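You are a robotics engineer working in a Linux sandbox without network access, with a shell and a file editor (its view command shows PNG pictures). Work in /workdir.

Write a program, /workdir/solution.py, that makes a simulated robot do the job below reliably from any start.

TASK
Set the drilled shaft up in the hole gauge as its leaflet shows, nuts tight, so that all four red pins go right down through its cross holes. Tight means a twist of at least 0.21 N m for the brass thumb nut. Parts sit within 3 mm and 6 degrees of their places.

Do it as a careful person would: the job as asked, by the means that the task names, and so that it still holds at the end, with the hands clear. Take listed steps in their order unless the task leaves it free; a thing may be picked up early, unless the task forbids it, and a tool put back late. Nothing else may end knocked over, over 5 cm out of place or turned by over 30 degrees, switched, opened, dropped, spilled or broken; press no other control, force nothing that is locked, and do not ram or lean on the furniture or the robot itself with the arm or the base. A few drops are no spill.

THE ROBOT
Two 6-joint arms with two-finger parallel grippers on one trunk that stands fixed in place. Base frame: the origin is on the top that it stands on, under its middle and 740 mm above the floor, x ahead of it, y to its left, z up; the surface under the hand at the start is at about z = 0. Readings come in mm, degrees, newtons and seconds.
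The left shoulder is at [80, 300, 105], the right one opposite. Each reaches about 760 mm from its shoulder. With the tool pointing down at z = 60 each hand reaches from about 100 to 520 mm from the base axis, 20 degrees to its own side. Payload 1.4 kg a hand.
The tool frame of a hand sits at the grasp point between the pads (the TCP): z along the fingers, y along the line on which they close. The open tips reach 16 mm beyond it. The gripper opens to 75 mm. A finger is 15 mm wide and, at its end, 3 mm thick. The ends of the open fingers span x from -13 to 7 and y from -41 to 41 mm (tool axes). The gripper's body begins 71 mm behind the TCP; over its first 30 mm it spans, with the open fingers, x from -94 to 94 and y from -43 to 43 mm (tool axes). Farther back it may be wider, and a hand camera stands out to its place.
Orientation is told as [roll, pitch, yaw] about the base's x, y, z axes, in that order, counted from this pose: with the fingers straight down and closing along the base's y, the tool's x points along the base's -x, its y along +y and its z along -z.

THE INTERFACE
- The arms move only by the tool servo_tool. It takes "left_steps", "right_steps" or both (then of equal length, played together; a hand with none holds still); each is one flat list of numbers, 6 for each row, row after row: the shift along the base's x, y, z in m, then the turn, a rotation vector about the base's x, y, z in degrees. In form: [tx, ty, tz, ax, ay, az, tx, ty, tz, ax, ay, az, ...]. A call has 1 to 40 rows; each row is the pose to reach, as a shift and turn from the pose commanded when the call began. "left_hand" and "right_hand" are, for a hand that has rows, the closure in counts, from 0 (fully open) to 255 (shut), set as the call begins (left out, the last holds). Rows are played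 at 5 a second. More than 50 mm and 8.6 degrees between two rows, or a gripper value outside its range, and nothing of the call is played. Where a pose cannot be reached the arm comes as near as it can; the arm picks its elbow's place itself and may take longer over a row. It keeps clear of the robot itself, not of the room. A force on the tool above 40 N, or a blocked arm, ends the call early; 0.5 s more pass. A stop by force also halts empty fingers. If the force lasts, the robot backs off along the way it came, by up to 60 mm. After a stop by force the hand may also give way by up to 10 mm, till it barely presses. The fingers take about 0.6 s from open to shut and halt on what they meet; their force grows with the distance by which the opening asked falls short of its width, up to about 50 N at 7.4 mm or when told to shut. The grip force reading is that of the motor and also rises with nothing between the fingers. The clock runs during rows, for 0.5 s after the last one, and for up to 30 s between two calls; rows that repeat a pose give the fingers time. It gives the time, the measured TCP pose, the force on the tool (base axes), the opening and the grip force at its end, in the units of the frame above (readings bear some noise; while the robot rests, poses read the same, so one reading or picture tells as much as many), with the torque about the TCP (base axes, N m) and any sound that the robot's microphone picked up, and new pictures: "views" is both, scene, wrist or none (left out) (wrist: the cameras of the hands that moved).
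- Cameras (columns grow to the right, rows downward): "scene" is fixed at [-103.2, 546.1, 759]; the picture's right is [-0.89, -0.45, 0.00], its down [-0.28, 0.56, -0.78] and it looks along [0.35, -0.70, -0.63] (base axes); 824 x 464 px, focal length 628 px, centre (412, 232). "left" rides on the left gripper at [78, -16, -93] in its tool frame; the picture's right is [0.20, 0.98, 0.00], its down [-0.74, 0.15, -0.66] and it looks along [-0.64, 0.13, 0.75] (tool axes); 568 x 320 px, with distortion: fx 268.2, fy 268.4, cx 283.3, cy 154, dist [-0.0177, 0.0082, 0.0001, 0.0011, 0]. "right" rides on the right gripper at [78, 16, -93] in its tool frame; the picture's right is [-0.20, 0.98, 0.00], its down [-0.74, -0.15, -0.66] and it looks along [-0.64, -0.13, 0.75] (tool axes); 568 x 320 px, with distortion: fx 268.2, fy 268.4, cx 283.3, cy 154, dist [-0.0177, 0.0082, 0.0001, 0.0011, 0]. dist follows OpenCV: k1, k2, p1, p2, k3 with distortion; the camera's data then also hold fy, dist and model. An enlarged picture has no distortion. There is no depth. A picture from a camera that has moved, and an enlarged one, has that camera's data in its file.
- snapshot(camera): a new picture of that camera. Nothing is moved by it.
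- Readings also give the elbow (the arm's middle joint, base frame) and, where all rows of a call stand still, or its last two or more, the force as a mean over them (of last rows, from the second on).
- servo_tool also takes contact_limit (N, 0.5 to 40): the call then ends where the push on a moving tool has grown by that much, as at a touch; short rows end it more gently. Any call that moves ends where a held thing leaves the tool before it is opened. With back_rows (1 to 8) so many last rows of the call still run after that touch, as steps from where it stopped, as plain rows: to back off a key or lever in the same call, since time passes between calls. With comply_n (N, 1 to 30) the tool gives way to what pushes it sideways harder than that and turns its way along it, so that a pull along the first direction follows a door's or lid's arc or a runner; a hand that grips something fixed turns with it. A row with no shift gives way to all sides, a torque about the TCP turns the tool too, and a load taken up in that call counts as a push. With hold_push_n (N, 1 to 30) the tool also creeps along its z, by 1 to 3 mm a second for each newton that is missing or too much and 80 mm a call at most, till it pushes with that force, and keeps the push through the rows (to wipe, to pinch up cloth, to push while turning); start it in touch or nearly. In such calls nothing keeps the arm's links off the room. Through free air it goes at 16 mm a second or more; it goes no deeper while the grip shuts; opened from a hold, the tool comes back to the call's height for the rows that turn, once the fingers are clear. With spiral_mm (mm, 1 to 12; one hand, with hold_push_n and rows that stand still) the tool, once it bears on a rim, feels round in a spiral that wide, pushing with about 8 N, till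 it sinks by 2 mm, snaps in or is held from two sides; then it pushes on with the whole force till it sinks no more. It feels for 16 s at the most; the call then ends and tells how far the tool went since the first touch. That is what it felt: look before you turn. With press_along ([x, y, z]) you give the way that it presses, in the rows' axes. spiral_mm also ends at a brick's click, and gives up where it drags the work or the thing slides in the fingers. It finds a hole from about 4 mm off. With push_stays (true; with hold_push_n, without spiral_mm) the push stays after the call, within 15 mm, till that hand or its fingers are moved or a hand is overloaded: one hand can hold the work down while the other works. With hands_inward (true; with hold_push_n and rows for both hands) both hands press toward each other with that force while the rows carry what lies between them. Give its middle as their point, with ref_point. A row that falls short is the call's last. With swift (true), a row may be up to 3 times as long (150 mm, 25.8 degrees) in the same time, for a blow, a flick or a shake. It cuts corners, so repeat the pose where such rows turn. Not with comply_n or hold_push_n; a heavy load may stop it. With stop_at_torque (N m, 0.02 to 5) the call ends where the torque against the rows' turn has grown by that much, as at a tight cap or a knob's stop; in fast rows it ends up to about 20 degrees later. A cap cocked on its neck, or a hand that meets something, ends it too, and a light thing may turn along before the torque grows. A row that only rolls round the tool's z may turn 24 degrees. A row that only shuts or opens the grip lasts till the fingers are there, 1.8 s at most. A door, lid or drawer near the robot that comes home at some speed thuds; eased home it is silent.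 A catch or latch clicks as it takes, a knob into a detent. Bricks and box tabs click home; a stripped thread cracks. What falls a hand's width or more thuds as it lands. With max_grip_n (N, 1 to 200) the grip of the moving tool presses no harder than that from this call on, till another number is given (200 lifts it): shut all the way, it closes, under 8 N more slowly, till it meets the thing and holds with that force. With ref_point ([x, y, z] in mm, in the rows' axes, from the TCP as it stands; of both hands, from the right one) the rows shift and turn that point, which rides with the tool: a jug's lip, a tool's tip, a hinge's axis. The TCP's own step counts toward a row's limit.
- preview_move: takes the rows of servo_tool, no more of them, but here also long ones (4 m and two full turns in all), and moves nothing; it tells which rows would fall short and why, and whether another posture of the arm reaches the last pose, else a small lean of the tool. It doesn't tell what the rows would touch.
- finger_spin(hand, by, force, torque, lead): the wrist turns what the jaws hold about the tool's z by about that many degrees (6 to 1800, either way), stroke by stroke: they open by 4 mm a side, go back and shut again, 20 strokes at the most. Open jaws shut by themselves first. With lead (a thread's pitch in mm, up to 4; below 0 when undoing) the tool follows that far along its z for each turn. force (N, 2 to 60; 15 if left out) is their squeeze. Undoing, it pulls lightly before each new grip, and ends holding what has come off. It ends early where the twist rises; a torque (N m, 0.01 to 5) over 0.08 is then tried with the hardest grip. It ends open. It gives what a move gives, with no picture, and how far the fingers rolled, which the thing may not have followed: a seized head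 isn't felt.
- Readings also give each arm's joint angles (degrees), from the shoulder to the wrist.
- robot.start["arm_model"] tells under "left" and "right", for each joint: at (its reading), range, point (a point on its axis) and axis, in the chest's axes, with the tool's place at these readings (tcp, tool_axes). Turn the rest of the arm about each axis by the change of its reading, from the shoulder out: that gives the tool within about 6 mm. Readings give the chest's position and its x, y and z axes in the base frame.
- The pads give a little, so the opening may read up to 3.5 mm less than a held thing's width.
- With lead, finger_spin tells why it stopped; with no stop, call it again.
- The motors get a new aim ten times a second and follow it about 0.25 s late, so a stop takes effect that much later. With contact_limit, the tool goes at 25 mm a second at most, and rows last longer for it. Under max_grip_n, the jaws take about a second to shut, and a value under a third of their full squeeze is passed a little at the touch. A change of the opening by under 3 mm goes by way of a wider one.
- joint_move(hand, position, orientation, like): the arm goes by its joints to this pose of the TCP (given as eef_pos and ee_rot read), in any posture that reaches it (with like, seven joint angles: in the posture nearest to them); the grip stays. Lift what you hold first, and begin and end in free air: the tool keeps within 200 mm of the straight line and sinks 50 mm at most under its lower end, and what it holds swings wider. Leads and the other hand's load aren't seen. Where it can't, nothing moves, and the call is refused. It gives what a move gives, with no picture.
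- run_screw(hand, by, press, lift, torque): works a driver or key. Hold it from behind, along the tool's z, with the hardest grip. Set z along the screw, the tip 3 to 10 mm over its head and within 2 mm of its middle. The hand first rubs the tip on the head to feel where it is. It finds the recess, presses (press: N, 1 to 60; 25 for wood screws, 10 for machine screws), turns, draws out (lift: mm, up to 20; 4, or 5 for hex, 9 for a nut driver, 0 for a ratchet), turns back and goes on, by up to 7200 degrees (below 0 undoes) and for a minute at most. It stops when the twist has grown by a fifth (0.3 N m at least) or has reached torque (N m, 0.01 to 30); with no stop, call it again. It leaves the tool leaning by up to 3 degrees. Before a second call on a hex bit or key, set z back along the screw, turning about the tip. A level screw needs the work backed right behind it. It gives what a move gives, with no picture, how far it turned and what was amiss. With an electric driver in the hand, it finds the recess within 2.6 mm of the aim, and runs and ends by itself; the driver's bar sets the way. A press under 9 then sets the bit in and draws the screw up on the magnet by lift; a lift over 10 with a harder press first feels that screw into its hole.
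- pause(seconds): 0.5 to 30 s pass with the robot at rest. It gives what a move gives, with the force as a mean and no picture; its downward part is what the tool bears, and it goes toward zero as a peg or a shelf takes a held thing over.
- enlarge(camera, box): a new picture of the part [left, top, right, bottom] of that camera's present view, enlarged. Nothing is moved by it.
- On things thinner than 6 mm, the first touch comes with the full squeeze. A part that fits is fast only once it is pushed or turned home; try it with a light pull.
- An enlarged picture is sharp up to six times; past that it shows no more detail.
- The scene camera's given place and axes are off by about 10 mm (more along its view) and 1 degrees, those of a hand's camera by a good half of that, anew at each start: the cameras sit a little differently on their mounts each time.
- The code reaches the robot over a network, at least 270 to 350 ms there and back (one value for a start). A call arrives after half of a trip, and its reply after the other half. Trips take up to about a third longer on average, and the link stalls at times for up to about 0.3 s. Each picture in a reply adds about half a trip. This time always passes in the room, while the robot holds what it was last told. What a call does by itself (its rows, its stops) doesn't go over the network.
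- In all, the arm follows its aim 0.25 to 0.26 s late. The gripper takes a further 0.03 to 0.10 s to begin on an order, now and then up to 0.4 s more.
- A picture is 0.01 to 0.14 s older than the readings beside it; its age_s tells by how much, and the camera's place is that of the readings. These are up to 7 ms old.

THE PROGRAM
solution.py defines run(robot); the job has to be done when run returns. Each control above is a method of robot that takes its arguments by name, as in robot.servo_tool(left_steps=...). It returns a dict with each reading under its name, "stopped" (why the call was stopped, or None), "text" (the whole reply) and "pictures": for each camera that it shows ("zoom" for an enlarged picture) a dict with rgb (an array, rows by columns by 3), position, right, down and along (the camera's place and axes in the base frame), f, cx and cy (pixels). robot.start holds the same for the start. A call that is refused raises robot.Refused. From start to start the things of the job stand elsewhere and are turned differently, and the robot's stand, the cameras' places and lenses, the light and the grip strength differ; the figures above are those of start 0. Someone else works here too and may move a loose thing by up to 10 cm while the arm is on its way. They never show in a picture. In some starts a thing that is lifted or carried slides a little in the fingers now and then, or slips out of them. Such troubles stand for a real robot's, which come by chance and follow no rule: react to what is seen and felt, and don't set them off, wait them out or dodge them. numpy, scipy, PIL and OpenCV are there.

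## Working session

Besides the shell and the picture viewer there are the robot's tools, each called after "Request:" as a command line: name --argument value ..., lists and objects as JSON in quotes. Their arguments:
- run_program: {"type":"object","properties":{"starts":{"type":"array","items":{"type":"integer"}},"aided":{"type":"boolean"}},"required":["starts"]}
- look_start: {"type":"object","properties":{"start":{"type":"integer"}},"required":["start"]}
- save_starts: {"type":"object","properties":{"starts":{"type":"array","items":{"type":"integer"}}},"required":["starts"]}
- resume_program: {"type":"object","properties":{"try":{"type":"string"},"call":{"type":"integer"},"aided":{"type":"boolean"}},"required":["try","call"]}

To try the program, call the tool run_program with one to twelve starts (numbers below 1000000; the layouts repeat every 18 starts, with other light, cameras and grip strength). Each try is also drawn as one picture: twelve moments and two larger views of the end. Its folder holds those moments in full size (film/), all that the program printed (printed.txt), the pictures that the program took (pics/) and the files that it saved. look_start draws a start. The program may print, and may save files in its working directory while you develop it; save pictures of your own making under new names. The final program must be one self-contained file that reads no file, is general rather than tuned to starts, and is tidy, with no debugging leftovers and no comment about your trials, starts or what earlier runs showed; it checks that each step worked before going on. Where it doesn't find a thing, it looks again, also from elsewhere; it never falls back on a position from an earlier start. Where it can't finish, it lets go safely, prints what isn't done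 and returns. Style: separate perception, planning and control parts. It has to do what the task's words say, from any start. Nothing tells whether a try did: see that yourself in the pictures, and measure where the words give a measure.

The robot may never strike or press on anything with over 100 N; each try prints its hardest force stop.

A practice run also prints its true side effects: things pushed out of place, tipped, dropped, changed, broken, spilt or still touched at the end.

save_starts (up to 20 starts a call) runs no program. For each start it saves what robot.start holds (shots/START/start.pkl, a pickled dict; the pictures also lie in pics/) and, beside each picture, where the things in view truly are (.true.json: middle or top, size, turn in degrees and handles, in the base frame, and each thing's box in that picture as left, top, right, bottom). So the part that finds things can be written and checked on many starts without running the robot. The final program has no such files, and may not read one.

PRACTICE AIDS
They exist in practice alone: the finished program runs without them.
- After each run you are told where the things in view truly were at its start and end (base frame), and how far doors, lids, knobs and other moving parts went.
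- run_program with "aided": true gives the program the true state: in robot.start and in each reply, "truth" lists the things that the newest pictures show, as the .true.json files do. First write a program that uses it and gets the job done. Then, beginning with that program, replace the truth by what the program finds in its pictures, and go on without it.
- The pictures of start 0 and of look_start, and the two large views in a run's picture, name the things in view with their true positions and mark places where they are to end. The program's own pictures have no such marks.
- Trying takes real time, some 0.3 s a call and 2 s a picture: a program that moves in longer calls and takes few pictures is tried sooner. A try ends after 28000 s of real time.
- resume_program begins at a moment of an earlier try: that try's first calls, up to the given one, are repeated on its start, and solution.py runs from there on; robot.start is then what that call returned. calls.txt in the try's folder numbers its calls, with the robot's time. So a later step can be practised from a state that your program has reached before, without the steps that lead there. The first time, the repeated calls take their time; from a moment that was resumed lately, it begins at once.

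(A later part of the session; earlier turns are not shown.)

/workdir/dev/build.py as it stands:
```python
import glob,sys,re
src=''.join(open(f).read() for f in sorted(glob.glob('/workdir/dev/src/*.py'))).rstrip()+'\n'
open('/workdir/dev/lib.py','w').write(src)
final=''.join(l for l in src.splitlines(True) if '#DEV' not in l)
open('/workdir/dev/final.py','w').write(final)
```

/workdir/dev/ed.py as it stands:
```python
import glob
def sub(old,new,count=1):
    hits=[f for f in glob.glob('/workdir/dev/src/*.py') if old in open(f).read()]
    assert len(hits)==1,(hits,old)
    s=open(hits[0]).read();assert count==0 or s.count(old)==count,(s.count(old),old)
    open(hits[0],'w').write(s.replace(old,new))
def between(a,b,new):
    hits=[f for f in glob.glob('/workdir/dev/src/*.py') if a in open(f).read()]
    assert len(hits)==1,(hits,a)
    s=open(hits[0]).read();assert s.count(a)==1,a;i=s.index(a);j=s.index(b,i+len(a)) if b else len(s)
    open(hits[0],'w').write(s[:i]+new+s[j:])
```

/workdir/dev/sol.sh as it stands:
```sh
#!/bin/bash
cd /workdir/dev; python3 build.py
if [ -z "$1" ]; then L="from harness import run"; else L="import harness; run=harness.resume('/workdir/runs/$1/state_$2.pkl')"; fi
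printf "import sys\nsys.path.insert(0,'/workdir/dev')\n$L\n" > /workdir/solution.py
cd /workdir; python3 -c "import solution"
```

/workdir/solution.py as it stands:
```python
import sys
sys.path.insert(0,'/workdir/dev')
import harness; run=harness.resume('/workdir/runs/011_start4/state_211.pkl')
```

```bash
            self.bench = Bench(frame)
        self.models[arm.side] = model

    def search(self, kind):
        """Looks about for what is missing, and longer if no part of the kind now needed is known."""
        bench = self.bench
        while bench.incomplete and len(bench.looks) < (22 if bench.spares(kind) else 45):
            if len(bench.looks) == 14:
                bench.upset.update(LOOSE_KINDS)
            target = next_look(bench, (self.active or self.arms["right"]).model.foot)
            shunned = [sight for point, sight in bench.looks if sight is not None and norm(point - target) < 70]
            view, sight = self.look_at(self.nearest_arm(target), target, 200 if shunned else 260, shunned)
            bench.looks.append((target, sight))
            if view:
                bench.review(view)
            trace('search', self.active.side, target, view, bench)  #DEV

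    # ---- Picking up and putting down

    def pick(self, move):
        """Takes hold of a thing and lifts it free; gives False if it is no longer where it was seen."""
        arm, thing, grip, bench = self.arms[move.side], move.thing, move.grip, self.bench
        thing.pose, thing.distance = move.take.pose, np.inf
        self.travel(arm, arm.reach(thing.pose @ grip.tool @ pose(-STAND_OFF * Z)), opening=move.take.opening, look=True)
        view = arm.view()
        view.zoom(thing.corners, 10)
        if not bench.confirm(view, thing):
            bench.lose(thing, thing.middle)
            return False
        if norm(thing.pose[:3, 3] - move.take.pose[:3, 3]) > 9:
            return False
        arm.settle(thing.pose @ grip.tool @ pose(-24 * Z), 6)
        for _ in range(3):
            arm.glide(thing.pose @ grip.tool, 3, 1.6, 6, look=True)
            view = arm.view()
            view.zoom(thing.corners, 5)
            covariance = level_spread(thing.pose, 1.5, 1, 1, 2)
            fit = bench.measure(view, thing, thing.pose, covariance, (3, 1.5, 0.8, 0.5), scatter(thing.pose, covariance, 8))
            trace('at grip', thing.kind, view, fit, (inverse(arm.tool) @ fit.pose @ grip.tool)[:3, 3], thing.pose)  #DEV
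            if fit.score > 0.5:
                thing.pose = fit.pose
            miss = (inverse(arm.tool) @ thing.pose @ grip.tool)[:3, 3]
            if np.all(np.abs(miss) < (2, 2, 2.2)):
                break
        arm.grip(0)
        trace('gripped', arm.opening, grip.width)  #DEV
        if not -4 < arm.opening - grip.width < 2:
            raise Trouble("the fingers did not close on the %s" % thing.kind.name)
        height = lift_height(bench, thing) + 8
        bench.loose.remove(thing)
        bench.held, arm.load, self.move = thing, pose(miss * (1, 0, 1)) @ inverse(grip.tool), move
        arm.rise(height, look=True)
        self.sight_load(arm, arm.view())
        return True

    def sight_load(self, arm, view):
        load = self.bench.sight_load(view, arm.tool, arm.load)
        if load is None:
            raise Trouble("the %s is not seen in the hand" % self.bench.held.kind.name)
        arm.load, self.bench.held.pose = load, arm.tool @ load

    def let_go(self, arm, opening):
        """Opens the fingers without strain on what they hold, and draws the hand back."""
        arm.glide(arm.tool, 2, 1.2, 5)
        thing = Thing(self.bench.held.kind, arm.tool @ arm.load)
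        self.bench.loose.append(thing)
        self.bench.held = arm.load = None
        arm.grip(opening)
        arm.back_off(look=True)
        return thing

    def set_down(self, arm, hold):
        self.travel(arm, arm.reach(shifted(hold.pose, 18 * Z) @ inverse(arm.load)), look=True)
        view = arm.view()
        load = self.bench.sight_load(view, arm.tool, arm.load)
        arm.load = arm.load if load is None else load
        tool = hold.pose @ inverse(arm.load)
        arm.settle(shifted(tool, 8 * Z))
        arm.glide(shifted(tool, -3 * Z), 1.5)
        thing = self.let_go(arm, hold.opening)
        thing.level -= thing.corners[:, 2].min()
        if not self.bench.confirm(arm.view(), thing):
            self.bench.lose(thing, thing.middle, True)

    # ---- Fitting parts into the gauge

    def sight_gauge(self, view, frame):
        frame = self.bench.sight_gauge(view, frame)
        if frame is None:
            raise Trouble("the gauge is not seen clearly")
        return frame

    def insert(self, arm, seat, hold):
        """Lines the held part up over its seat and lowers it, by what the pictures show of both."""
        frame = self.bench.frame
        goal = inverse(frame) @ hold.pose
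        short = goal[2, 3] - seat.pose[2, 3]
        floor = ON_STUD - 2 if seat.kind is NUT else short

        def tool_at(height):
            return frame @ shifted(goal, (height - short) * Z) @ inverse(arm.load)

        def sight():
            nonlocal frame
            view = arm.view()
            self.sight_load(arm, view)
            frame = self.sight_gauge(view, frame)
            trace('sight', seat, carry(inverse(frame) @ self.bench.held.pose, seat.feelers) - carry(goal, seat.feelers) + short * Z, inverse(frame) @ arm.model.tool(arm.aim) @ arm.load, arm)  #DEV
            return misfit(seat, inverse(frame) @ self.bench.held.pose)

        def line_up():
            for attempt in range(6):
                arm.settle(tool_at(seat.entry + HOVER), look=True)
                aside, height = sight()
                if aside < 0.7 + 0.15 * attempt:
                    return height
            raise Trouble("the %s cannot be lined up" % seat.name)

        def lower(height):
            stalls = 0
            while stalls < 3:
                if stalls:
                    arm.stir(tool_at(max(height - 4, floor - 4)), 1.5 * stalls)
                aimed, before = max(height - 10, floor - 3 - stalls), height
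                arm.glide(tool_at(aimed), 1.5, look=True)
                height = sight()[1]
                if height < floor + 1.5 and aimed < floor - 1:
                    break
                stalls += height > before - 2
            return height < floor + 2

        self.travel(arm, arm.reach(tool_at(seat.entry + HOVER + 8)), look=True)
        sight()
        for _ in range(2):
            if lower(line_up()):
                return self.let_go(arm, hold.opening)
            arm.glide(tool_at(seat.entry + HOVER + 4), 3, look=True)
            sight()
        raise Trouble("the %s does not go into its seat" % seat.name)

    def inspect(self, seat, thing=None, view=None):
        """Finds out what stands in a seat, where a thing was left, and notes it; gives whether anything does."""
        bench, shunned = self.bench, []
        target = carry(bench.frame @ seat.pose, seat.kind.middle)
        bench.loose = [other for other in bench.loose if other is not thing]
        bench.mark(seat, False)
        for _ in range(3):
            if view is None:
                view, sight = self.look_at(self.nearest_arm(target), target, 190, shunned)
                shunned += [sight] if view else []
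            frame = view and bench.sight_gauge(view, bench.frame)
            place = None if frame is None else bench.sight_seat(view, frame, seat)
            if place is not None:
                if seat.kind is not NUT and np.all(np.less(misfit(seat, place), HOME)):
                    bench.mark(seat, True)
                else:
                    bench.loose.append(Thing(seat.kind, bench.frame @ place))
                return True
            view = None
        return False

    def tighten(self, seat, nut):
        """Turns a nut that sits on its stud down, stroke by stroke, until it bears the wanted twist."""
        bench, frame = self.bench, self.bench.frame
        side, first, last = plan_strokes(self.models, bench, seat)
        trace('strokes', side, first, last)  #DEV
        if first - last < 40:
            raise Trouble("no hand can turn the %s" % seat.name)
        arm, heights = self.arms[side], []

        def sight():
            nonlocal frame
            view = arm.view()
            frame = self.sight_gauge(view, frame)
            place = bench.sight_seat(view, frame, seat)
            if place is None:
                raise Trouble("the %s is not seen on its stud" % seat.name)
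            nut.pose = bench.frame @ place
            return misfit(seat, place)[1]

        self.travel(arm, arm.reach(nut_tool(frame, seat, first, 40)), opening=NUT_OPENING, look=True)
        height = sight()
        arm.settle(nut_tool(frame, seat, first, height + 18))
        window = 1 + 900 // (first - last)
        while len(heights) <= window or heights[-1] < heights[-1 - window] - 1:
            for _ in range(3):
                arm.glide(nut_tool(frame, seat, first, height), 3, 1.8, 5, look=True)
                height = sight()
                miss = (inverse(arm.tool) @ nut_tool(frame, seat, first, height))[:3, 3]
                trace('miss', miss)  #DEV
                if np.all(np.abs(miss) < (2, 2, 1.5)):
                    break
            heights.append(height)
            arm.grip(0)
            if abs(arm.opening - NUT.grips[0].width) > 4:
                raise Trouble("the fingers did not close on the %s" % seat.name)
            yaw, tight = self.stroke(arm, lambda yaw: nut_tool(frame, seat, yaw, height - 1 + THREAD_PITCH * (yaw - first) / 360),
                                     first, last)
            arm.glide(arm.tool, 2, 0.0, 0)
            arm.grip(NUT_OPENING)
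            if tight and height < 3:
                arm.back_off(look=True)
                if sight() < HOME[1]:
                    bench.loose.remove(nut)
                    return bench.mark(seat, True)
            yaws = np.linspace(yaw, first, 2 + int((first - yaw) / 16))[1:]
            arm.play([arm.reach(nut_tool(frame, seat, angle, height + 1.5)) for angle in yaws], swift=True)
        arm.back_off()
        raise Trouble("the %s does not go down its stud" % seat.name)

    def stroke(self, arm, tool_at, first, last):
        """Turns a gripped nut from one yaw toward another; gives the yaw reached and whether it is tight."""
        def present_yaw():
            return first - (heading(tool_at(first)[:3, 0]) - heading(arm.tool[:3, 0]) + 60) % 360 + 60

        def log(tag):  #DEV
            trace(tag, round(present_yaw(), 1), (inverse(tool_at(present_yaw())) @ arm.tool)[:3, 3], arm.aim - arm.joints, arm.reply[arm.side + '_moment'], arm.reply[arm.side + '_ft_force'], arm.opening)  #DEV
        try:
            arm.play([arm.reach(tool_at(yaw)) for yaw in np.arange(first, last, -6)[1:]], stop_at_torque=0.2)
            log('turned')  #DEV
            return present_yaw(), False
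        except Stopped:
            log('resisted')  #DEV
        for yaw in np.arange(present_yaw(), last, -2)[1:25]:
            arm.play([arm.reach(tool_at(yaw))] * 2)
            log('twist')  #DEV
            if arm.reply[arm.side + "_moment"][2] > NUT_TORQUE:
                return present_yaw(), True
        return present_yaw(), False

    # ---- The steps, and what is done when one goes wrong

    def advance(self, seats):
        """Does the next thing toward filling one of some like seats."""
        bench, kind = self.bench, seats[0].kind
        for seat in seats if kind is NUT else ():
            nut = occupant(bench, seat)
            if nut and misfit(seat, inverse(bench.frame) @ nut.pose)[1] < ON_STUD:
                return self.tighten(seat, nut)
        self.search(kind)
        trace('plan', self)  #DEV
        move = plan_move(self.models, bench, seats)
        trace('move', seats[0], move)  #DEV
        if move is None:
            raise Trouble("no %s was found that a hand can bring in" % kind.name)
        if not self.pick(move):
            return
        arm = self.arms[move.side]
        if move.seat is None:
            return self.set_down(arm, move.put)
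        thing = self.insert(arm, move.seat, move.put)
        if not self.inspect(move.seat, thing, arm.view()):
            bench.lose(thing, thing.middle, True)

    def recover(self):
        """Frees the hand after a step has gone wrong, and notes what has become of its load."""
        arm, bench, thing = self.active, self.bench, self.bench.held
        if arm is None:
            return
        if thing and arm.opening > self.move.grip.width - 5:
            arm.rise(max(0, BAR_LEVEL + 35 - carry(arm.tool @ arm.load, thing.kind.shape.corners)[:, 2].min()))
            hold = plan_put_aside(arm.model, bench, Grip(inverse(arm.load), self.move.grip.width, 0), self.move.take.pose[:3, :3])
            if hold:
                return self.set_down(arm, hold)
        if thing:
            thing.pose = arm.tool @ arm.load
            bench.held = arm.load = None
        arm.grip(min(arm.opening + 16, OPEN))
        arm.back_off()
        if thing:
            seat = self.move.seat
            if not (seat and misfit(seat, inverse(bench.frame) @ thing.pose)[0] < 15 and self.inspect(seat)):
                bench.lose(thing, thing.middle, True)

    def fill(self, step):
        troubled = False
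        for _ in range(6 + 4 * len(step)):
            seats = [seat for seat in step if seat.name not in self.bench.seated]
            if not seats:
                return
            try:
                self.recover() if troubled else self.advance(seats)
                troubled = False
            except Trouble as trouble:
                print("Trying again:", trouble)
                trace('TROUBLE', str(trouble))  #DEV
                troubled = True
        raise Trouble("too many tries")

    def assemble(self):
        for step in STEPS:
            self.fill(step)
        self.park()


def run(robot):
    job = Job(robot)
    trace('job', job)  #DEV
    job.prepare()
    job.assemble()
E
cat > /tmp/ed2.py <<'E'
from ed import *
sub('''    def lose(self, thing, point):
        """Gives up what is known of a thing, which is likely to be near a point."""
''','''    def lose(self, thing, point, fallen=False):
        """Gives up what is known of a thing, which is likely to be near a point."""
        if fallen:
            self.upset.add(thing.kind)
''')
s=open('harness.py').read()
s=s.replace("k,view,fit,x=a;","k,view,fit,x,guess=a;")
s=s.replace("            s.w('   ',tag,getattr","            if p and tag!='gauge' or fit.score<.75 and tag=='gauge': s.dump(tag,k,view,fit,guess)\n            s.w('   ',tag,getattr")
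s=s.replace("    def __call__(s,tag,*a):","""    def dump(s,tag,k,view,fit,guess):
        ps=[]
        for p in view.pictures[:1]+view.pictures[1:][-2:]:
            q=copy.copy(p);q.rgb=cv2.imencode('.jpg',p.rgb.astype(np.uint8),[1,97,cv2.IMWRITE_JPEG_SAMPLING_FACTOR,cv2.IMWRITE_JPEG_SAMPLING_FACTOR_444])[1];ps.append(q)
        b=s.job.bench
        with open('views.pkl','ab') as f: pickle.dump(dict(n=s.n,tag=tag,kind=getattr(k,'name','gauge'),pics=ps,model=view.model,joints=view.joints,opening=s.job.arms[view.model.side].opening,pose=fit.pose,score=fit.score,guess=guess,frame=b.frame,seated=list(b.seated),loose=[(t.kind.name,t.pose) for t in b.loose]),f)
    def __call__(s,tag,*a):""")
s=s.replace("""        elif tag=='move':
            seat,m=a
            try:
                j=copy.copy(s.job.__dict__);""","""        elif tag=='plan':
            try:
                j=copy.copy(s.job.__dict__);j['move']=None;""")
s=s.replace("            tl=lambda h:","        elif tag=='move':\n            seat,m=a;seat=m and m.seat or seat\n            tl=lambda h:")
s=s.replace("'' if m.seat else","'short %.0f'%(m.put.pose[2,3]-seat.pose[2,3]) if m.seat else")
s=s.replace("robot._l.calls+=int(f.split('_')[-1][:-4])","robot._l.calls+=int(f.split('_')[-1][:-4])")
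open('harness.py','w').write(s)
s=open('t_plan.py').read()
s=s[:s.index("    for seat in SEATS:")]+'''    for step in STEPS:
        for k in range(len(step)+4):
            seats=[x for x in step if x.name not in b.seated]
            if not seats: break
            m=plan_move(M,b,seats)
            if m is None: out.append(step[0].name[:3]+' NONE');break
            seat=m.seat or seats[0]
            tl=lambda h:angle_between((h.pose@m.grip.tool)[:3,2],-Z)
            out.append('%s%s %s c%.0f t%.0f>%.0f'%(seat.name[:1],seat.name[-1]*(len(step)>1) if m.seat else '(relay %.0f,%.0f)'%tuple(m.put.pose[:2,3]),m.side[0],m.cost,tl(m.take),tl(m.put))+('+%.0f'%(m.put.pose[2,3]-seat.pose[2,3]) if m.seat and seat.kind is PIN else ''))
            m.thing.pose=m.put.pose
            if m.seat:
                b.loose.remove(m.thing)
                if seat.kind is NUT: z=plan_strokes(M,b,seat);out[-1]+=' %s%d'%(z[0][0],z[1]-z[2])
                b.mark(seat,True)
    print(s,'%.0fs'%(time.time()-t0),' | '.join(out),flush=True)
'''
open('t_plan.py','w').write(s)
E
python3 /tmp/ed2.py; python3 build.py; (python3 t_plan.py 0 1 4 5 > /tmp/a.txt 2>&1 &  python3 t_plan.py 10 16 17 7 > /tmp/b.txt 2>&1; wait); cat /tmp/a.txt /tmp/b.txt
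```

```text
0 14s v r c15 t0>0 | v r c21 t0>0 | s r c26 t0>0 | b r c13 t0>0 | t r c4 t0>0 | t r c13 t0>0 | p r c27 t0>0+4 | p(relay 145,-556) r c112 t0>0 | p r c60 t20>70+4 | pin NONE | pin NONE
1 41s v r c15 t0>0 | v l c13 t0>0 | s r c35 t15>15 | b r c12 t0>0 | t r c5 t0>0 | t r c10 t0>0 | p r c45 t15>15+4 | p l c47 t15>15+4 | p(relay 70,-124) l c104 t0>0 | p r c50 t28>62+8 | p(relay 155,-31) r c111 t0>0 | p l c56 t20>70+8
4 23s v r c10 t0>0 | v r c29 t0>0 | s l c29 t0>0 | b r c11 t0>0 | t r c4 t0>0 | t r c16 t0>0 | p l c43 t28>62+8 | p l c46 t15>15+4 | p l c45 t15>15+4 | p l c44 t0>0+4
5 27s v r c11 t0>0 | v r c12 t0>0 | s l c21 t0>0 | b r c40 t0>0 | t r c3 t0>0 | t l c19 t0>0 | p l c37 t0>0+4 | p l c39 t28>62+8 | p(relay 109,-85) l c115 t0>0 | p r c54 t28>62+8 | pin NONE
10 17s v r c11 t0>0 | v r c30 t0>0 | s l c20 t0>0 | b r c13 t0>0 | t r c4 t0>0 | t r c30 t0>0 | p l c43 t0>0+4 | p l c38 t0>0+4 | p r c59 t20>70+8 | pin NONE
16 20s v r c11 t0>0 | v r c15 t0>0 | s r c24 t0>0 | b r c14 t0>0 | t r c5 t0>0 | t r c5 t0>0 | p r c74 t35>55+8 | p(relay 115,-565) r c162 t20>20 | p r c67 t35>55+4 | p(relay 266,-495) r c152 t20>20 | p r c64 t35>55+4 | pin NONE
17 46s v r c11 t0>0 | v r c39 t0>0 | s l c27 t0>0 | b r c10 t0>0 | t r c4 t0>0 | t r c19 t0>0 | p l c48 t35>55+8 | p l c52 t0>0+4 | p(relay 125,-100) l c100 t0>0 | p r c47 t28>62+4 | p(relay 120,94) l c93 t0>0 | p l c46 t28>62+8
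7 26s v r c9 t0>0 | v l c35 t0>0 | s l c27 t0>0 | b r c12 t0>0 | t r c4 t0>0 | t r c16 t0>0 | p r c33 t15>15+4 | p l c46 t0>0+4 | p l c49 t15>15+4 | p(relay 109,80) l c110 t0>0 | p l c54 t28>62+8Traceback (most recent call last):
  File "/tmp/ed1.py", line 1, in <module>
    from ed import *
ModuleNotFoundError: No module named 'ed'
Traceback (most recent call last):
  File "/tmp/ed2.py", line 1, in <module>
    from ed import *
ModuleNotFoundError: No module named 'ed'
```

```bash
cd /workdir/dev; export PYTHONPATH=/workdir/dev; python3 /tmp/ed1.py && python3 /tmp/ed2.py && python3 build.py && (python3 t_plan.py 0 1 4 5 > /tmp/a.txt 2>&1 &  python3 t_plan.py 10 16 17 7 > /tmp/b.txt 2>&1; wait); cat /tmp/a.txt /tmp/b.txt
```

```text
Traceback (most recent call last):
  File "/workdir/dev/t_plan.py", line 1, in <module>
    from t_det import *
  File "/workdir/dev/t_det.py", line 1, in <module>
    from dbg import *
  File "/workdir/dev/dbg.py", line 1, in <module>
    from lib import *
  File "/workdir/dev/lib.py", line 10, in <module>
    import cv2
ModuleNotFoundError: No module named 'cv2'
Traceback (most recent call last):
  File "/workdir/dev/t_plan.py", line 1, in <module>
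    from t_det import *
  File "/workdir/dev/t_det.py", line 1, in <module>
    from dbg import *
  File "/workdir/dev/dbg.py", line 1, in <module>
    from lib import *
  File "/workdir/dev/lib.py", line 10, in <module>
    import cv2
ModuleNotFoundError: No module named 'cv2'
```

```bash
cd /workdir/dev; echo $PYTHONPATH; (python3 t_plan.py 0 1 4 5 > /tmp/a.txt 2>&1 &  python3 t_plan.py 10 16 17 7 > /tmp/b.txt 2>&1; wait); cat /tmp/a.txt /tmp/b.txt
```

```text
0 24s v1 r c19 t0>0 | v2 r c17 t0>0 | s r c26 t0>0 | b r c13 t0>0 | t1 r c11 t0>0 r240 | t2 r c6 t0>0 r240 | p(relay 145,-556) r c115 t0>0 | p3 r c63 t20>70+4 | p2 r c31 t0>0+0 | pin NONE
1 55s v2 r c13 t0>0 | v1 r c16 t0>0 | s r c35 t15>15 | b r c12 t0>0 | t1 r c7 t0>0 r240 | t2 r c9 t0>0 r235 | p(relay 325,-380) r c117 t0>0 | p(relay 125,95) r c103 t0>0 | p4 r c53 t28>62+4 | p3 l c50 t20>70+4 | p2 l c49 t15>15+0 | p1 r c52 t15>15+0
4 27s v2 r c29 t0>0 | v1 r c10 t0>0 | s l c29 t0>0 | b r c11 t0>0 | t1 r c4 t0>0 r240 | t2 r c11 t15>15 l235 | p3 l c49 t28>62+4 | p1 l c47 t15>15+0 | p2 l c47 t15>15+0 | p4 l c47 t15>15+0
5 24s v2 r c12 t0>0 | v1 r c11 t0>0 | s l c21 t0>0 | b r c40 t0>0 | t1 r c3 t0>0 r240 | t2 r c9 t15>15 l240 | p2 l c71 t20>70+4 | p4 l c46 t28>62+4 | p1 l c39 t0>0+0 | pin NONE
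10 30s v1 r c19 t15>15 | v2 r c13 t0>0 | s l c20 t0>0 | b r c13 t0>0 | t1 r c4 t0>0 r240 | t2 r c10 t15>15 l235 | p2 l c51 t20>70+4 | p4 l c38 t0>0+0 | p3 l c47 t15>15+0 | pin NONE
16 25s v2 r c15 t0>0 | v1 r c11 t0>0 | s r c24 t0>0 | b r c14 t0>0 | t2 r c5 t0>0 r240 | t1 r c5 t0>0 r240 | p(relay 115,-565) r c156 t20>20 | p(relay 266,-495) r c148 t20>20 | p4 r c80 t35>55+4 | p1 r c62 t35>55+4 | p3 r c68 t35>55+4 | pin NONE
17 58s v1 r c15 t15>15 | v2 l c8 t0>0 | s l c27 t0>0 | b r c10 t0>0 | t1 r c6 t0>0 r240 | t2 r c11 t15>15 l235 | p(relay 155,-24) l c103 t0>0 | p(relay 70,119) l c96 t0>0 | p3 l c54 t28>62+4 | p4 l c54 t0>0+0 | p1 r c61 t28>62+0 | p2 l c48 t28>62+0
7 35s v1 r c21 t15>15 | v2 r c7 t0>0 | s l c27 t0>0 | b r c12 t0>0 | t1 r c5 t0>0 r240 | t2 r c14 t15>15 l235 | p(relay 150,-50) l c103 t0>0 | p4 l c49 t0>0+0 | p3 r c57 t20>70+0 | p1 l c46 t15>15+0 | p2 r c37 t15>15+0
```

```bash
cd /workdir/dev; ./sol.sh
```

```text
(no output)
```

Request:
run_program --starts '[0,4,5,12,16,7]'

```text
start 0: the program ran to its end; ended at 962 s after 395 calls; force stops 0; side effects: none; picture: runs/013_start0/film.png
truly, at the start (base frame, mm): vee block middle [157.0, -589.0, 15.0], turned -4.0 degrees; vee block middle [190.0, -242.0, 15.0], turned -93.0 degrees; drilled shaft middle [424.0, -240.0, 21.0], turned -82.0 degrees; gauge bar middle [404.0, -483.0, 6.0], turned -99.0 degrees; check pin middle [225.0, -142.0, 7.0], turned 175.0 degrees; check pin middle [372.0, -124.0, 7.0], turned -177.0 degrees; check pin middle [276.0, -177.0, 30.0], turned 96.0 degrees; check pin middle [372.0, -155.0, 7.0], turned 88.0 degrees; brass thumb nut middle [296.0, -565.0, 8.0], turned 57.0 degrees; brass thumb nut middle [350.0, -641.0, 8.0],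 turned 47.0 degrees; roller shaft middle [382.0, 352.0, 75.0], turned 90.0 degrees; single shaft rest middle [424.0, -240.0, 12.0], turned -82.0 degrees; toothed pulley middle [322.0, 352.0, 15.0], turned 90.0 degrees; top plate middle [382.0, 210.0, 5.0], turned -90.0 degrees; hole gauge base middle [287.0, -360.0, 39.0], turned -90.0 degrees; long pillar middle [382.0, 464.0, 52.0], turned 90.0 degrees
truly, at the end (base frame, mm): vee block middle [287.0, -421.0, 33.0], turned -90.0 degrees; vee block middle [287.0, -299.0, 33.0], turned -90.0 degrees; drilled shaft middle [287.0, -361.0, 44.0], turned 90.0 degrees; gauge bar middle [127.0, -566.0, 6.0], turned -72.0 degrees; check pin middle [225.0, -142.0, 7.0], turned 175.0 degrees; check pin middle [372.0, -124.0, 7.0], turned -177.0 degrees; check pin middle [276.0, -177.0, 30.0], turned 96.0 degrees; check pin middle [372.0, -155.0, 7.0], turned 88.0 degrees; brass thumb nut middle [296.0, -565.0, 8.0], turned 57.0 degrees; brass thumb nut middle [350.0, -641.0, 8.0], turned 47.0 degrees; thumb nut middle [322.0, 464.0, 16.0], turned 90.0 degrees; long pillar middle [382.0, 464.0, 52.0], turned 90.0 degrees; kitting board middle [292.0, 408.0, 17.0], turned -90.0 degrees; roller shaft middle [382.0, 352.0, 75.0], turned 90.0 degrees; hole gauge base middle [287.0, -360.0, 39.0], turned -90.0 degrees; feed unit base middle [262.0, 210.0, 63.0], turned -90.0 degrees
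Trying again: the right arm was stopped in row 9 (right hand): the held thing left the tool; the commanded pose is now the measured one
Trying again: the bar does not go into its seat
Trying again: the bar does not go into its seat
Trying again: the bar does not go into its seat
Trying again: the bar does not go into its seat
EXC Trouble('too many tries')
seated 3 clock 962.0

start 4: the program ran to its end; ended at 2008 s after 914 calls; force stops 0; side effects: none; picture: runs/013_start4/film.png
truly, at the start (base frame, mm): vee block middle [372.0, -48.0, 15.0], turned 106.0 degrees; vee block middle [239.0, -249.0, 15.0], turned -15.0 degrees; drilled shaft middle [427.0, 65.0, 21.0], turned -90.0 degrees; gauge bar middle [427.0, -190.0, 6.0], turned -90.0 degrees; check pin middle [117.0, 136.0, 7.0], turned -96.0 degrees; check pin middle [369.0, 157.0, 30.0], turned 81.0 degrees; check pin middle [319.0, 120.0, 30.0], turned 81.0 degrees; check pin middle [363.0, 114.0, 30.0], turned 81.0 degrees; brass thumb nut middle [348.0, -259.0, 8.0], turned 134.0 degrees; brass thumb nut middle [284.0, -318.0, 8.0], turned -166.0 degrees; long pillar middle [382.0, 256.0, 52.0], turned 90.0 degrees; roller shaft middle [382.0, 368.0, 75.0], turned 90.0 degrees; thumb nut middle [322.0, 256.0, 16.0], turned 90.0 degrees; toothed pulley middle [322.0, 368.0, 15.0], turned 90.0 degrees; kitting board middle [292.0, 312.0, 17.0], turned -90.0 degrees; feed roller middle [262.0, 312.0, 19.0], turned 90.0 degrees
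truly, at the end (base frame, mm): vee block middle [286.0, -121.0, 33.0], turned 90.0 degrees; gauge bar middle [287.0, -60.0, 59.0], turned -90.0 degrees; check pin middle [117.0, 136.0, 7.0], turned -96.0 degrees; check pin middle [287.0, -21.0, 60.0], turned -124.0 degrees; check pin middle [287.0, -99.0, 60.0], turned 74.0 degrees; check pin middle [287.0, -73.0, 60.0], turned 76.0 degrees; brass thumb nut middle [286.0, -161.0, 73.0], turned -131.0 degrees; feed roller middle [202.0, 312.0, 19.0], turned 90.0 degrees; feed roller middle [262.0, 312.0, 19.0], turned 90.0 degrees; bronze bush middle [202.0, 368.0, 17.0], turned 90.0 degrees; kitting board middle [292.0, 312.0, 17.0], turned -90.0 degrees; short sleeve middle [262.0, 368.0, 23.0], turned 90.0 degrees; hole gauge base middle [287.0, -60.0, 39.0], turned -90.0 degrees; navy work shirt middle [111.0, -686.0, 18.0]; long pillar middle [382.0, 256.0, 52.0], turned 90.0 degrees; toothed pulley middle [322.0, 368.0, 15.0], turned 90.0 degrees
Trying again: the thumb nut 1 does not go down its stud
Trying again: the thumb nut 2 does not go into its seat
Trying again: the fingers did not close on the pin
Trying again: the fingers did not close on the pin
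Trying again: the fingers did not close on the pin
Trying again: the fingers did not close on the pin
Trying again: the fingers did not close on the pin
Trying again: the fingers did not close on the pin
Trying again: the fingers did not close on the pin
Trying again: the fingers did not close on the pin
Trying again: the fingers did not close on the pin
Trying again: the fingers did not close on the pin
EXC Trouble('too many tries')
seated 9 clock 2008.3

start 5: the program ran to its end; ended at 498 s after 193 calls; force stops 0; side effects: none; picture: runs/013_start5/film.png
truly, at the start (base frame, mm): vee block middle [150.0, -221.0, 15.0], turned -21.0 degrees; vee block middle [298.0, -381.0, 15.0], turned 49.0 degrees; drilled shaft middle [384.0, 157.0, 21.0], turned -102.0 degrees; gauge bar middle [401.0, -139.0, 6.0], turned -89.0 degrees; check pin middle [98.0, 176.0, 7.0], turned -25.0 degrees; check pin middle [316.0, 233.0, 7.0], turned 163.0 degrees; check pin middle [239.0, 168.0, 30.0], turned 90.0 degrees; check pin middle [300.0, 145.0, 7.0], turned -45.0 degrees; brass thumb nut middle [333.0, -119.0, 8.0], turned -18.0 degrees; brass thumb nut middle [294.0, -242.0, 8.0], turned -18.0 degrees; long pillar middle [332.0, 306.0, 52.0], turned 90.0 degrees; roller shaft middle [332.0, 418.0, 75.0], turned 90.0 degrees; thumb nut middle [272.0, 306.0, 16.0], turned 90.0 degrees; single shaft rest middle [384.0, 157.0, 12.0], turned -102.0 degrees; pin holder middle [261.0, 190.0, 18.0], turned -90.0 degrees; kitting board middle [242.0, 362.0, 17.0], turned -90.0 degrees
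truly, at the end (base frame, mm): vee block middle [150.0, -221.0, 15.0], turned -21.0 degrees; vee block middle [237.0, 51.0, 33.0], turned 90.0 degrees; drilled shaft middle [384.0, 157.0, 21.0], turned -102.0 degrees; gauge bar middle [401.0, -139.0, 6.0], turned -89.0 degrees; check pin middle [98.0, 176.0, 7.0], turned -25.0 degrees; check pin middle [316.0, 233.0, 7.0], turned 163.0 degrees; check pin middle [239.0, 168.0, 30.0], turned 90.0 degrees; check pin middle [300.0, 145.0, 7.0], turned -45.0 degrees; brass thumb nut middle [333.0, -119.0, 8.0], turned -18.0 degrees; brass thumb nut middle [294.0, -242.0, 8.0], turned -18.0 degrees; roller shaft middle [332.0, 418.0, 75.0], turned 90.0 degrees; toothed pulley middle [272.0, 418.0, 15.0], turned 90.0 degrees; short sleeve middle [212.0, 418.0, 23.0], turned 90.0 degrees; feed roller middle [212.0, 362.0, 19.0], turned 90.0 degrees; kitting board middle [242.0, 362.0, 17.0], turned -90.0 degrees; long pillar middle [332.0, 306.0, 52.0], turned 90.0 degrees
Trying again: the fingers did not close on the vee block
Trying again: the fingers did not close on the vee block
Trying again: the fingers did not close on the vee block
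Trying again: the fingers did not close on the vee block
Trying again: the fingers did not close on the vee block
Trying again: the fingers did not close on the vee block
Trying again: the fingers did not close on the vee block
EXC Trouble('too many tries')
seated 1 clock 498.1

start 12: the program ran to its end; ended at 884 s after 324 calls; force stops 1, the hardest at 47 N; side effects: none; picture: runs/013_start12/film.png
truly, at the start (base frame, mm): vee block middle [189.0, -52.0, 15.0], turned -35.0 degrees; vee block middle [181.0, -184.0, 15.0], turned -9.0 degrees; drilled shaft middle [427.0, 120.0, 21.0], turned -91.0 degrees; gauge bar middle [421.0, -112.0, 6.0], turned -88.0 degrees; check pin middle [161.0, 227.0, 7.0], turned -25.0 degrees; check pin middle [352.0, 238.0, 30.0], turned 90.0 degrees; check pin middle [307.0, 194.0, 30.0], turned 90.0 degrees; check pin middle [359.0, 156.0, 7.0], turned -87.0 degrees; brass thumb nut middle [350.0, -234.0, 8.0], turned 46.0 degrees; brass thumb nut middle [335.0, -170.0, 8.0], turned -95.0 degrees; long pillar middle [382.0, 306.0, 52.0], turned 90.0 degrees; thumb nut middle [322.0, 306.0, 16.0], turned 90.0 degrees; roller shaft middle [382.0, 418.0, 75.0], turned 90.0 degrees; pin holder middle [330.0, 216.0, 18.0], turned -90.0 degrees; kitting board middle [292.0, 362.0, 17.0], turned -90.0 degrees; toothed pulley middle [322.0, 418.0, 15.0], turned 90.0 degrees
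truly, at the end (base frame, mm): vee block middle [287.0, -90.0, 28.0], turned 88.0 degrees; vee block middle [287.0, 51.0, 33.0], turned 90.0 degrees; drilled shaft middle [427.0, 120.0, 21.0], turned -91.0 degrees; gauge bar middle [421.0, -112.0, 6.0], turned -88.0 degrees; check pin middle [161.0, 227.0, 7.0], turned -25.0 degrees; check pin middle [352.0, 238.0, 30.0], turned 90.0 degrees; check pin middle [307.0, 194.0, 30.0], turned 90.0 degrees; check pin middle [359.0, 156.0, 7.0], turned -87.0 degrees; brass thumb nut middle [350.0, -234.0, 8.0], turned 46.0 degrees; brass thumb nut middle [335.0, -170.0, 8.0], turned -95.0 degrees; roller shaft middle [382.0, 418.0, 75.0], turned 90.0 degrees; short sleeve middle [262.0, 418.0, 23.0], turned 90.0 degrees; toothed pulley middle [322.0, 418.0, 15.0], turned 90.0 degrees; bronze bush middle [202.0, 418.0, 17.0], turned 90.0 degrees; feed roller middle [262.0, 362.0, 19.0], turned 90.0 degrees; kitting board middle [292.0, 362.0, 17.0], turned -90.0 degrees
Trying again: the left arm was stopped in row 9 (left hand): the held thing left the tool; the commanded pose is now the measured one
Trying again: the right arm was stopped in row 8 (right hand): the force on the tool passed its limit at 47 N (the readings are from after the stop); the commanded pose is now the measured one
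Trying again: the right arm was stopped in row 8 (right hand): the held thing left the tool; the commanded pose is now the measured one
Trying again: the vee block is not seen in the hand
Trying again: the right arm was stopped in row 35 (right hand): the held thing left the tool; the commanded pose is now the measured one
Trying again: the right arm finds no free way
EXC Trouble('too many tries')
seated 1 clock 884.2

start 16: the program ran to its end; ended at 2184 s after 1153 calls; force stops 0; side effects: none; picture: runs/013_start16/film.png
truly, at the start (base frame, mm): vee block middle [126.0, -492.0, 15.0], turned 1.0 degrees; vee block middle [261.0, -485.0, 15.0], turned -51.0 degrees; drilled shaft middle [427.0, -135.0, 21.0], turned -90.0 degrees; gauge bar middle [414.0, -389.0, 6.0], turned -94.0 degrees; check pin middle [149.0, -4.0, 7.0], turned 162.0 degrees; check pin middle [103.0, -169.0, 7.0], turned -123.0 degrees; check pin middle [378.0, -78.0, 7.0], turned 158.0 degrees; brass thumb nut middle [319.0, -424.0, 8.0], turned 101.0 degrees; brass thumb nut middle [336.0, -487.0, 8.0], turned -2.0 degrees; top plate middle [382.0, 310.0, 5.0], turned -90.0 degrees; roller shaft middle [382.0, 168.0, 75.0], turned 90.0 degrees; hole gauge base middle [286.0, -260.0, 39.0], turned -90.0 degrees; roller shaft middle [382.0, 452.0, 75.0], turned 90.0 degrees; feed roller leaflet middle [570.0, 310.0, 133.0], turned -90.0 degrees; feed unit base middle [261.0, 310.0, 63.0], turned -90.0 degrees; toothed pulley middle [322.0, 168.0, 15.0], turned 90.0 degrees
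truly, at the end (base frame, mm): vee block middle [287.0, -199.0, 33.0], turned 90.0 degrees; vee block middle [286.0, -321.0, 33.0], turned -90.0 degrees; gauge bar middle [286.0, -260.0, 59.0], turned 90.0 degrees; check pin middle [149.0, -4.0, 7.0], turned 162.0 degrees; check pin middle [286.0, -247.0, 60.0], turned 27.0 degrees; check pin middle [378.0, -78.0, 7.0], turned 158.0 degrees; brass thumb nut middle [287.0, -159.0, 73.0], turned -179.0 degrees; brass thumb nut middle [286.0, -361.0, 73.0], turned -96.0 degrees; roller shaft middle [382.0, 452.0, 75.0], turned 90.0 degrees; short sleeve middle [262.0, 452.0, 23.0], turned 90.0 degrees; toothed pulley middle [322.0, 452.0, 15.0], turned 90.0 degrees; feed roller middle [262.0, 508.0, 19.0], turned 90.0 degrees; bronze bush middle [202.0, 452.0, 17.0], turned 90.0 degrees; kitting board middle [292.0, 508.0, 17.0], turned -90.0 degrees; feed roller middle [202.0, 508.0, 19.0], turned 90.0 degrees; thumb nut middle [322.0, 564.0, 16.0], turned 90.0 degrees
Trying again: the thumb nut 2 does not go down its stud
Trying again: the thumb nut 1 does not go down its stud
Trying again: the thumb nut 1 does not go down its stud
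Trying again: the fingers did not close on the pin
Trying again: the fingers did not close on the pin
Trying again: the fingers did not close on the pin
Trying again: no pin was found that a hand can bring in
Trying again: no pin was found that a hand can bring in
Trying again: no pin was found that a hand can bring in
Trying again: no pin was found that a hand can bring in
Trying again: no pin was found that a hand can bring in
Trying again: no pin was found that a hand can bring in
Trying again: no pin was found that a hand can bring in
EXC Trouble('too many tries')
seated 7 clock 2184.2

start 7: the program ran to its end; ended at 2407 s after 1295 calls; force stops 0; side effects: none; picture: runs/013_start7/film.png
truly, at the start (base frame, mm): vee block middle [149.0, -5.0, 15.0], turned 3.0 degrees; vee block middle [342.0, -423.0, 15.0], turned -33.0 degrees; drilled shaft middle [439.0, 120.0, 21.0], turned -85.0 degrees; gauge bar middle [427.0, -182.0, 6.0], turned 102.0 degrees; check pin middle [183.0, 211.0, 30.0], turned 90.0 degrees; check pin middle [237.0, 181.0, 30.0], turned 82.0 degrees; check pin middle [178.0, 126.0, 30.0], turned 159.0 degrees; check pin middle [351.0, 143.0, 7.0], turned 31.0 degrees; brass thumb nut middle [300.0, -261.0, 8.0], turned 61.0 degrees; brass thumb nut middle [236.0, -337.0, 8.0], turned 77.0 degrees; long pillar middle [381.0, 256.0, 52.0], turned 90.0 degrees; roller shaft middle [382.0, 368.0, 75.0], turned 90.0 degrees; thumb nut middle [321.0, 256.0, 16.0], turned 90.0 degrees; toothed pulley middle [321.0, 368.0, 15.0], turned 90.0 degrees; kitting board middle [291.0, 312.0, 17.0], turned -90.0 degrees; feed roller middle [261.0, 312.0, 19.0], turned 90.0 degrees
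truly, at the end (base frame, mm): vee block middle [286.0, -121.0, 33.0], turned 90.0 degrees; vee block middle [287.0, 1.0, 33.0], turned 90.0 degrees; gauge bar middle [286.0, -60.0, 59.0], turned 89.0 degrees; check pin middle [183.0, 211.0, 30.0], turned 90.0 degrees; check pin middle [237.0, 181.0, 30.0], turned 82.0 degrees; check pin middle [178.0, 126.0, 30.0], turned 159.0 degrees; check pin middle [351.0, 143.0, 7.0], turned 31.0 degrees; brass thumb nut middle [287.0, 41.0, 73.0], turned 76.0 degrees; hole gauge base middle [286.0, -60.0, 39.0], turned -90.0 degrees; pin holder middle [212.0, 163.0, 18.0], turned -98.0 degrees; single shaft rest middle [441.0, 120.0, 12.0], turned -85.0 degrees; thumb nut middle [321.0, 256.0, 16.0], turned 90.0 degrees; long pillar middle [381.0, 256.0, 52.0], turned 90.0 degrees; bronze bush middle [201.0, 256.0, 17.0], turned 90.0 degrees; feed roller middle [261.0, 312.0, 19.0], turned 90.0 degrees; kitting board middle [291.0, 312.0, 17.0], turned -90.0 degrees
Trying again: the thumb nut 1 does not go down its stud
Trying again: the thumb nut 1 does not go down its stud
Trying again: the thumb nut 1 does not go down its stud
Trying again: the thumb nut 2 does not go into its seat
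Trying again: the thumb nut 2 does not go down its stud
Trying again: the thumb nut 2 does not go down its stud
EXC Trouble('too many tries')
seated 5 clock 2406.5
```

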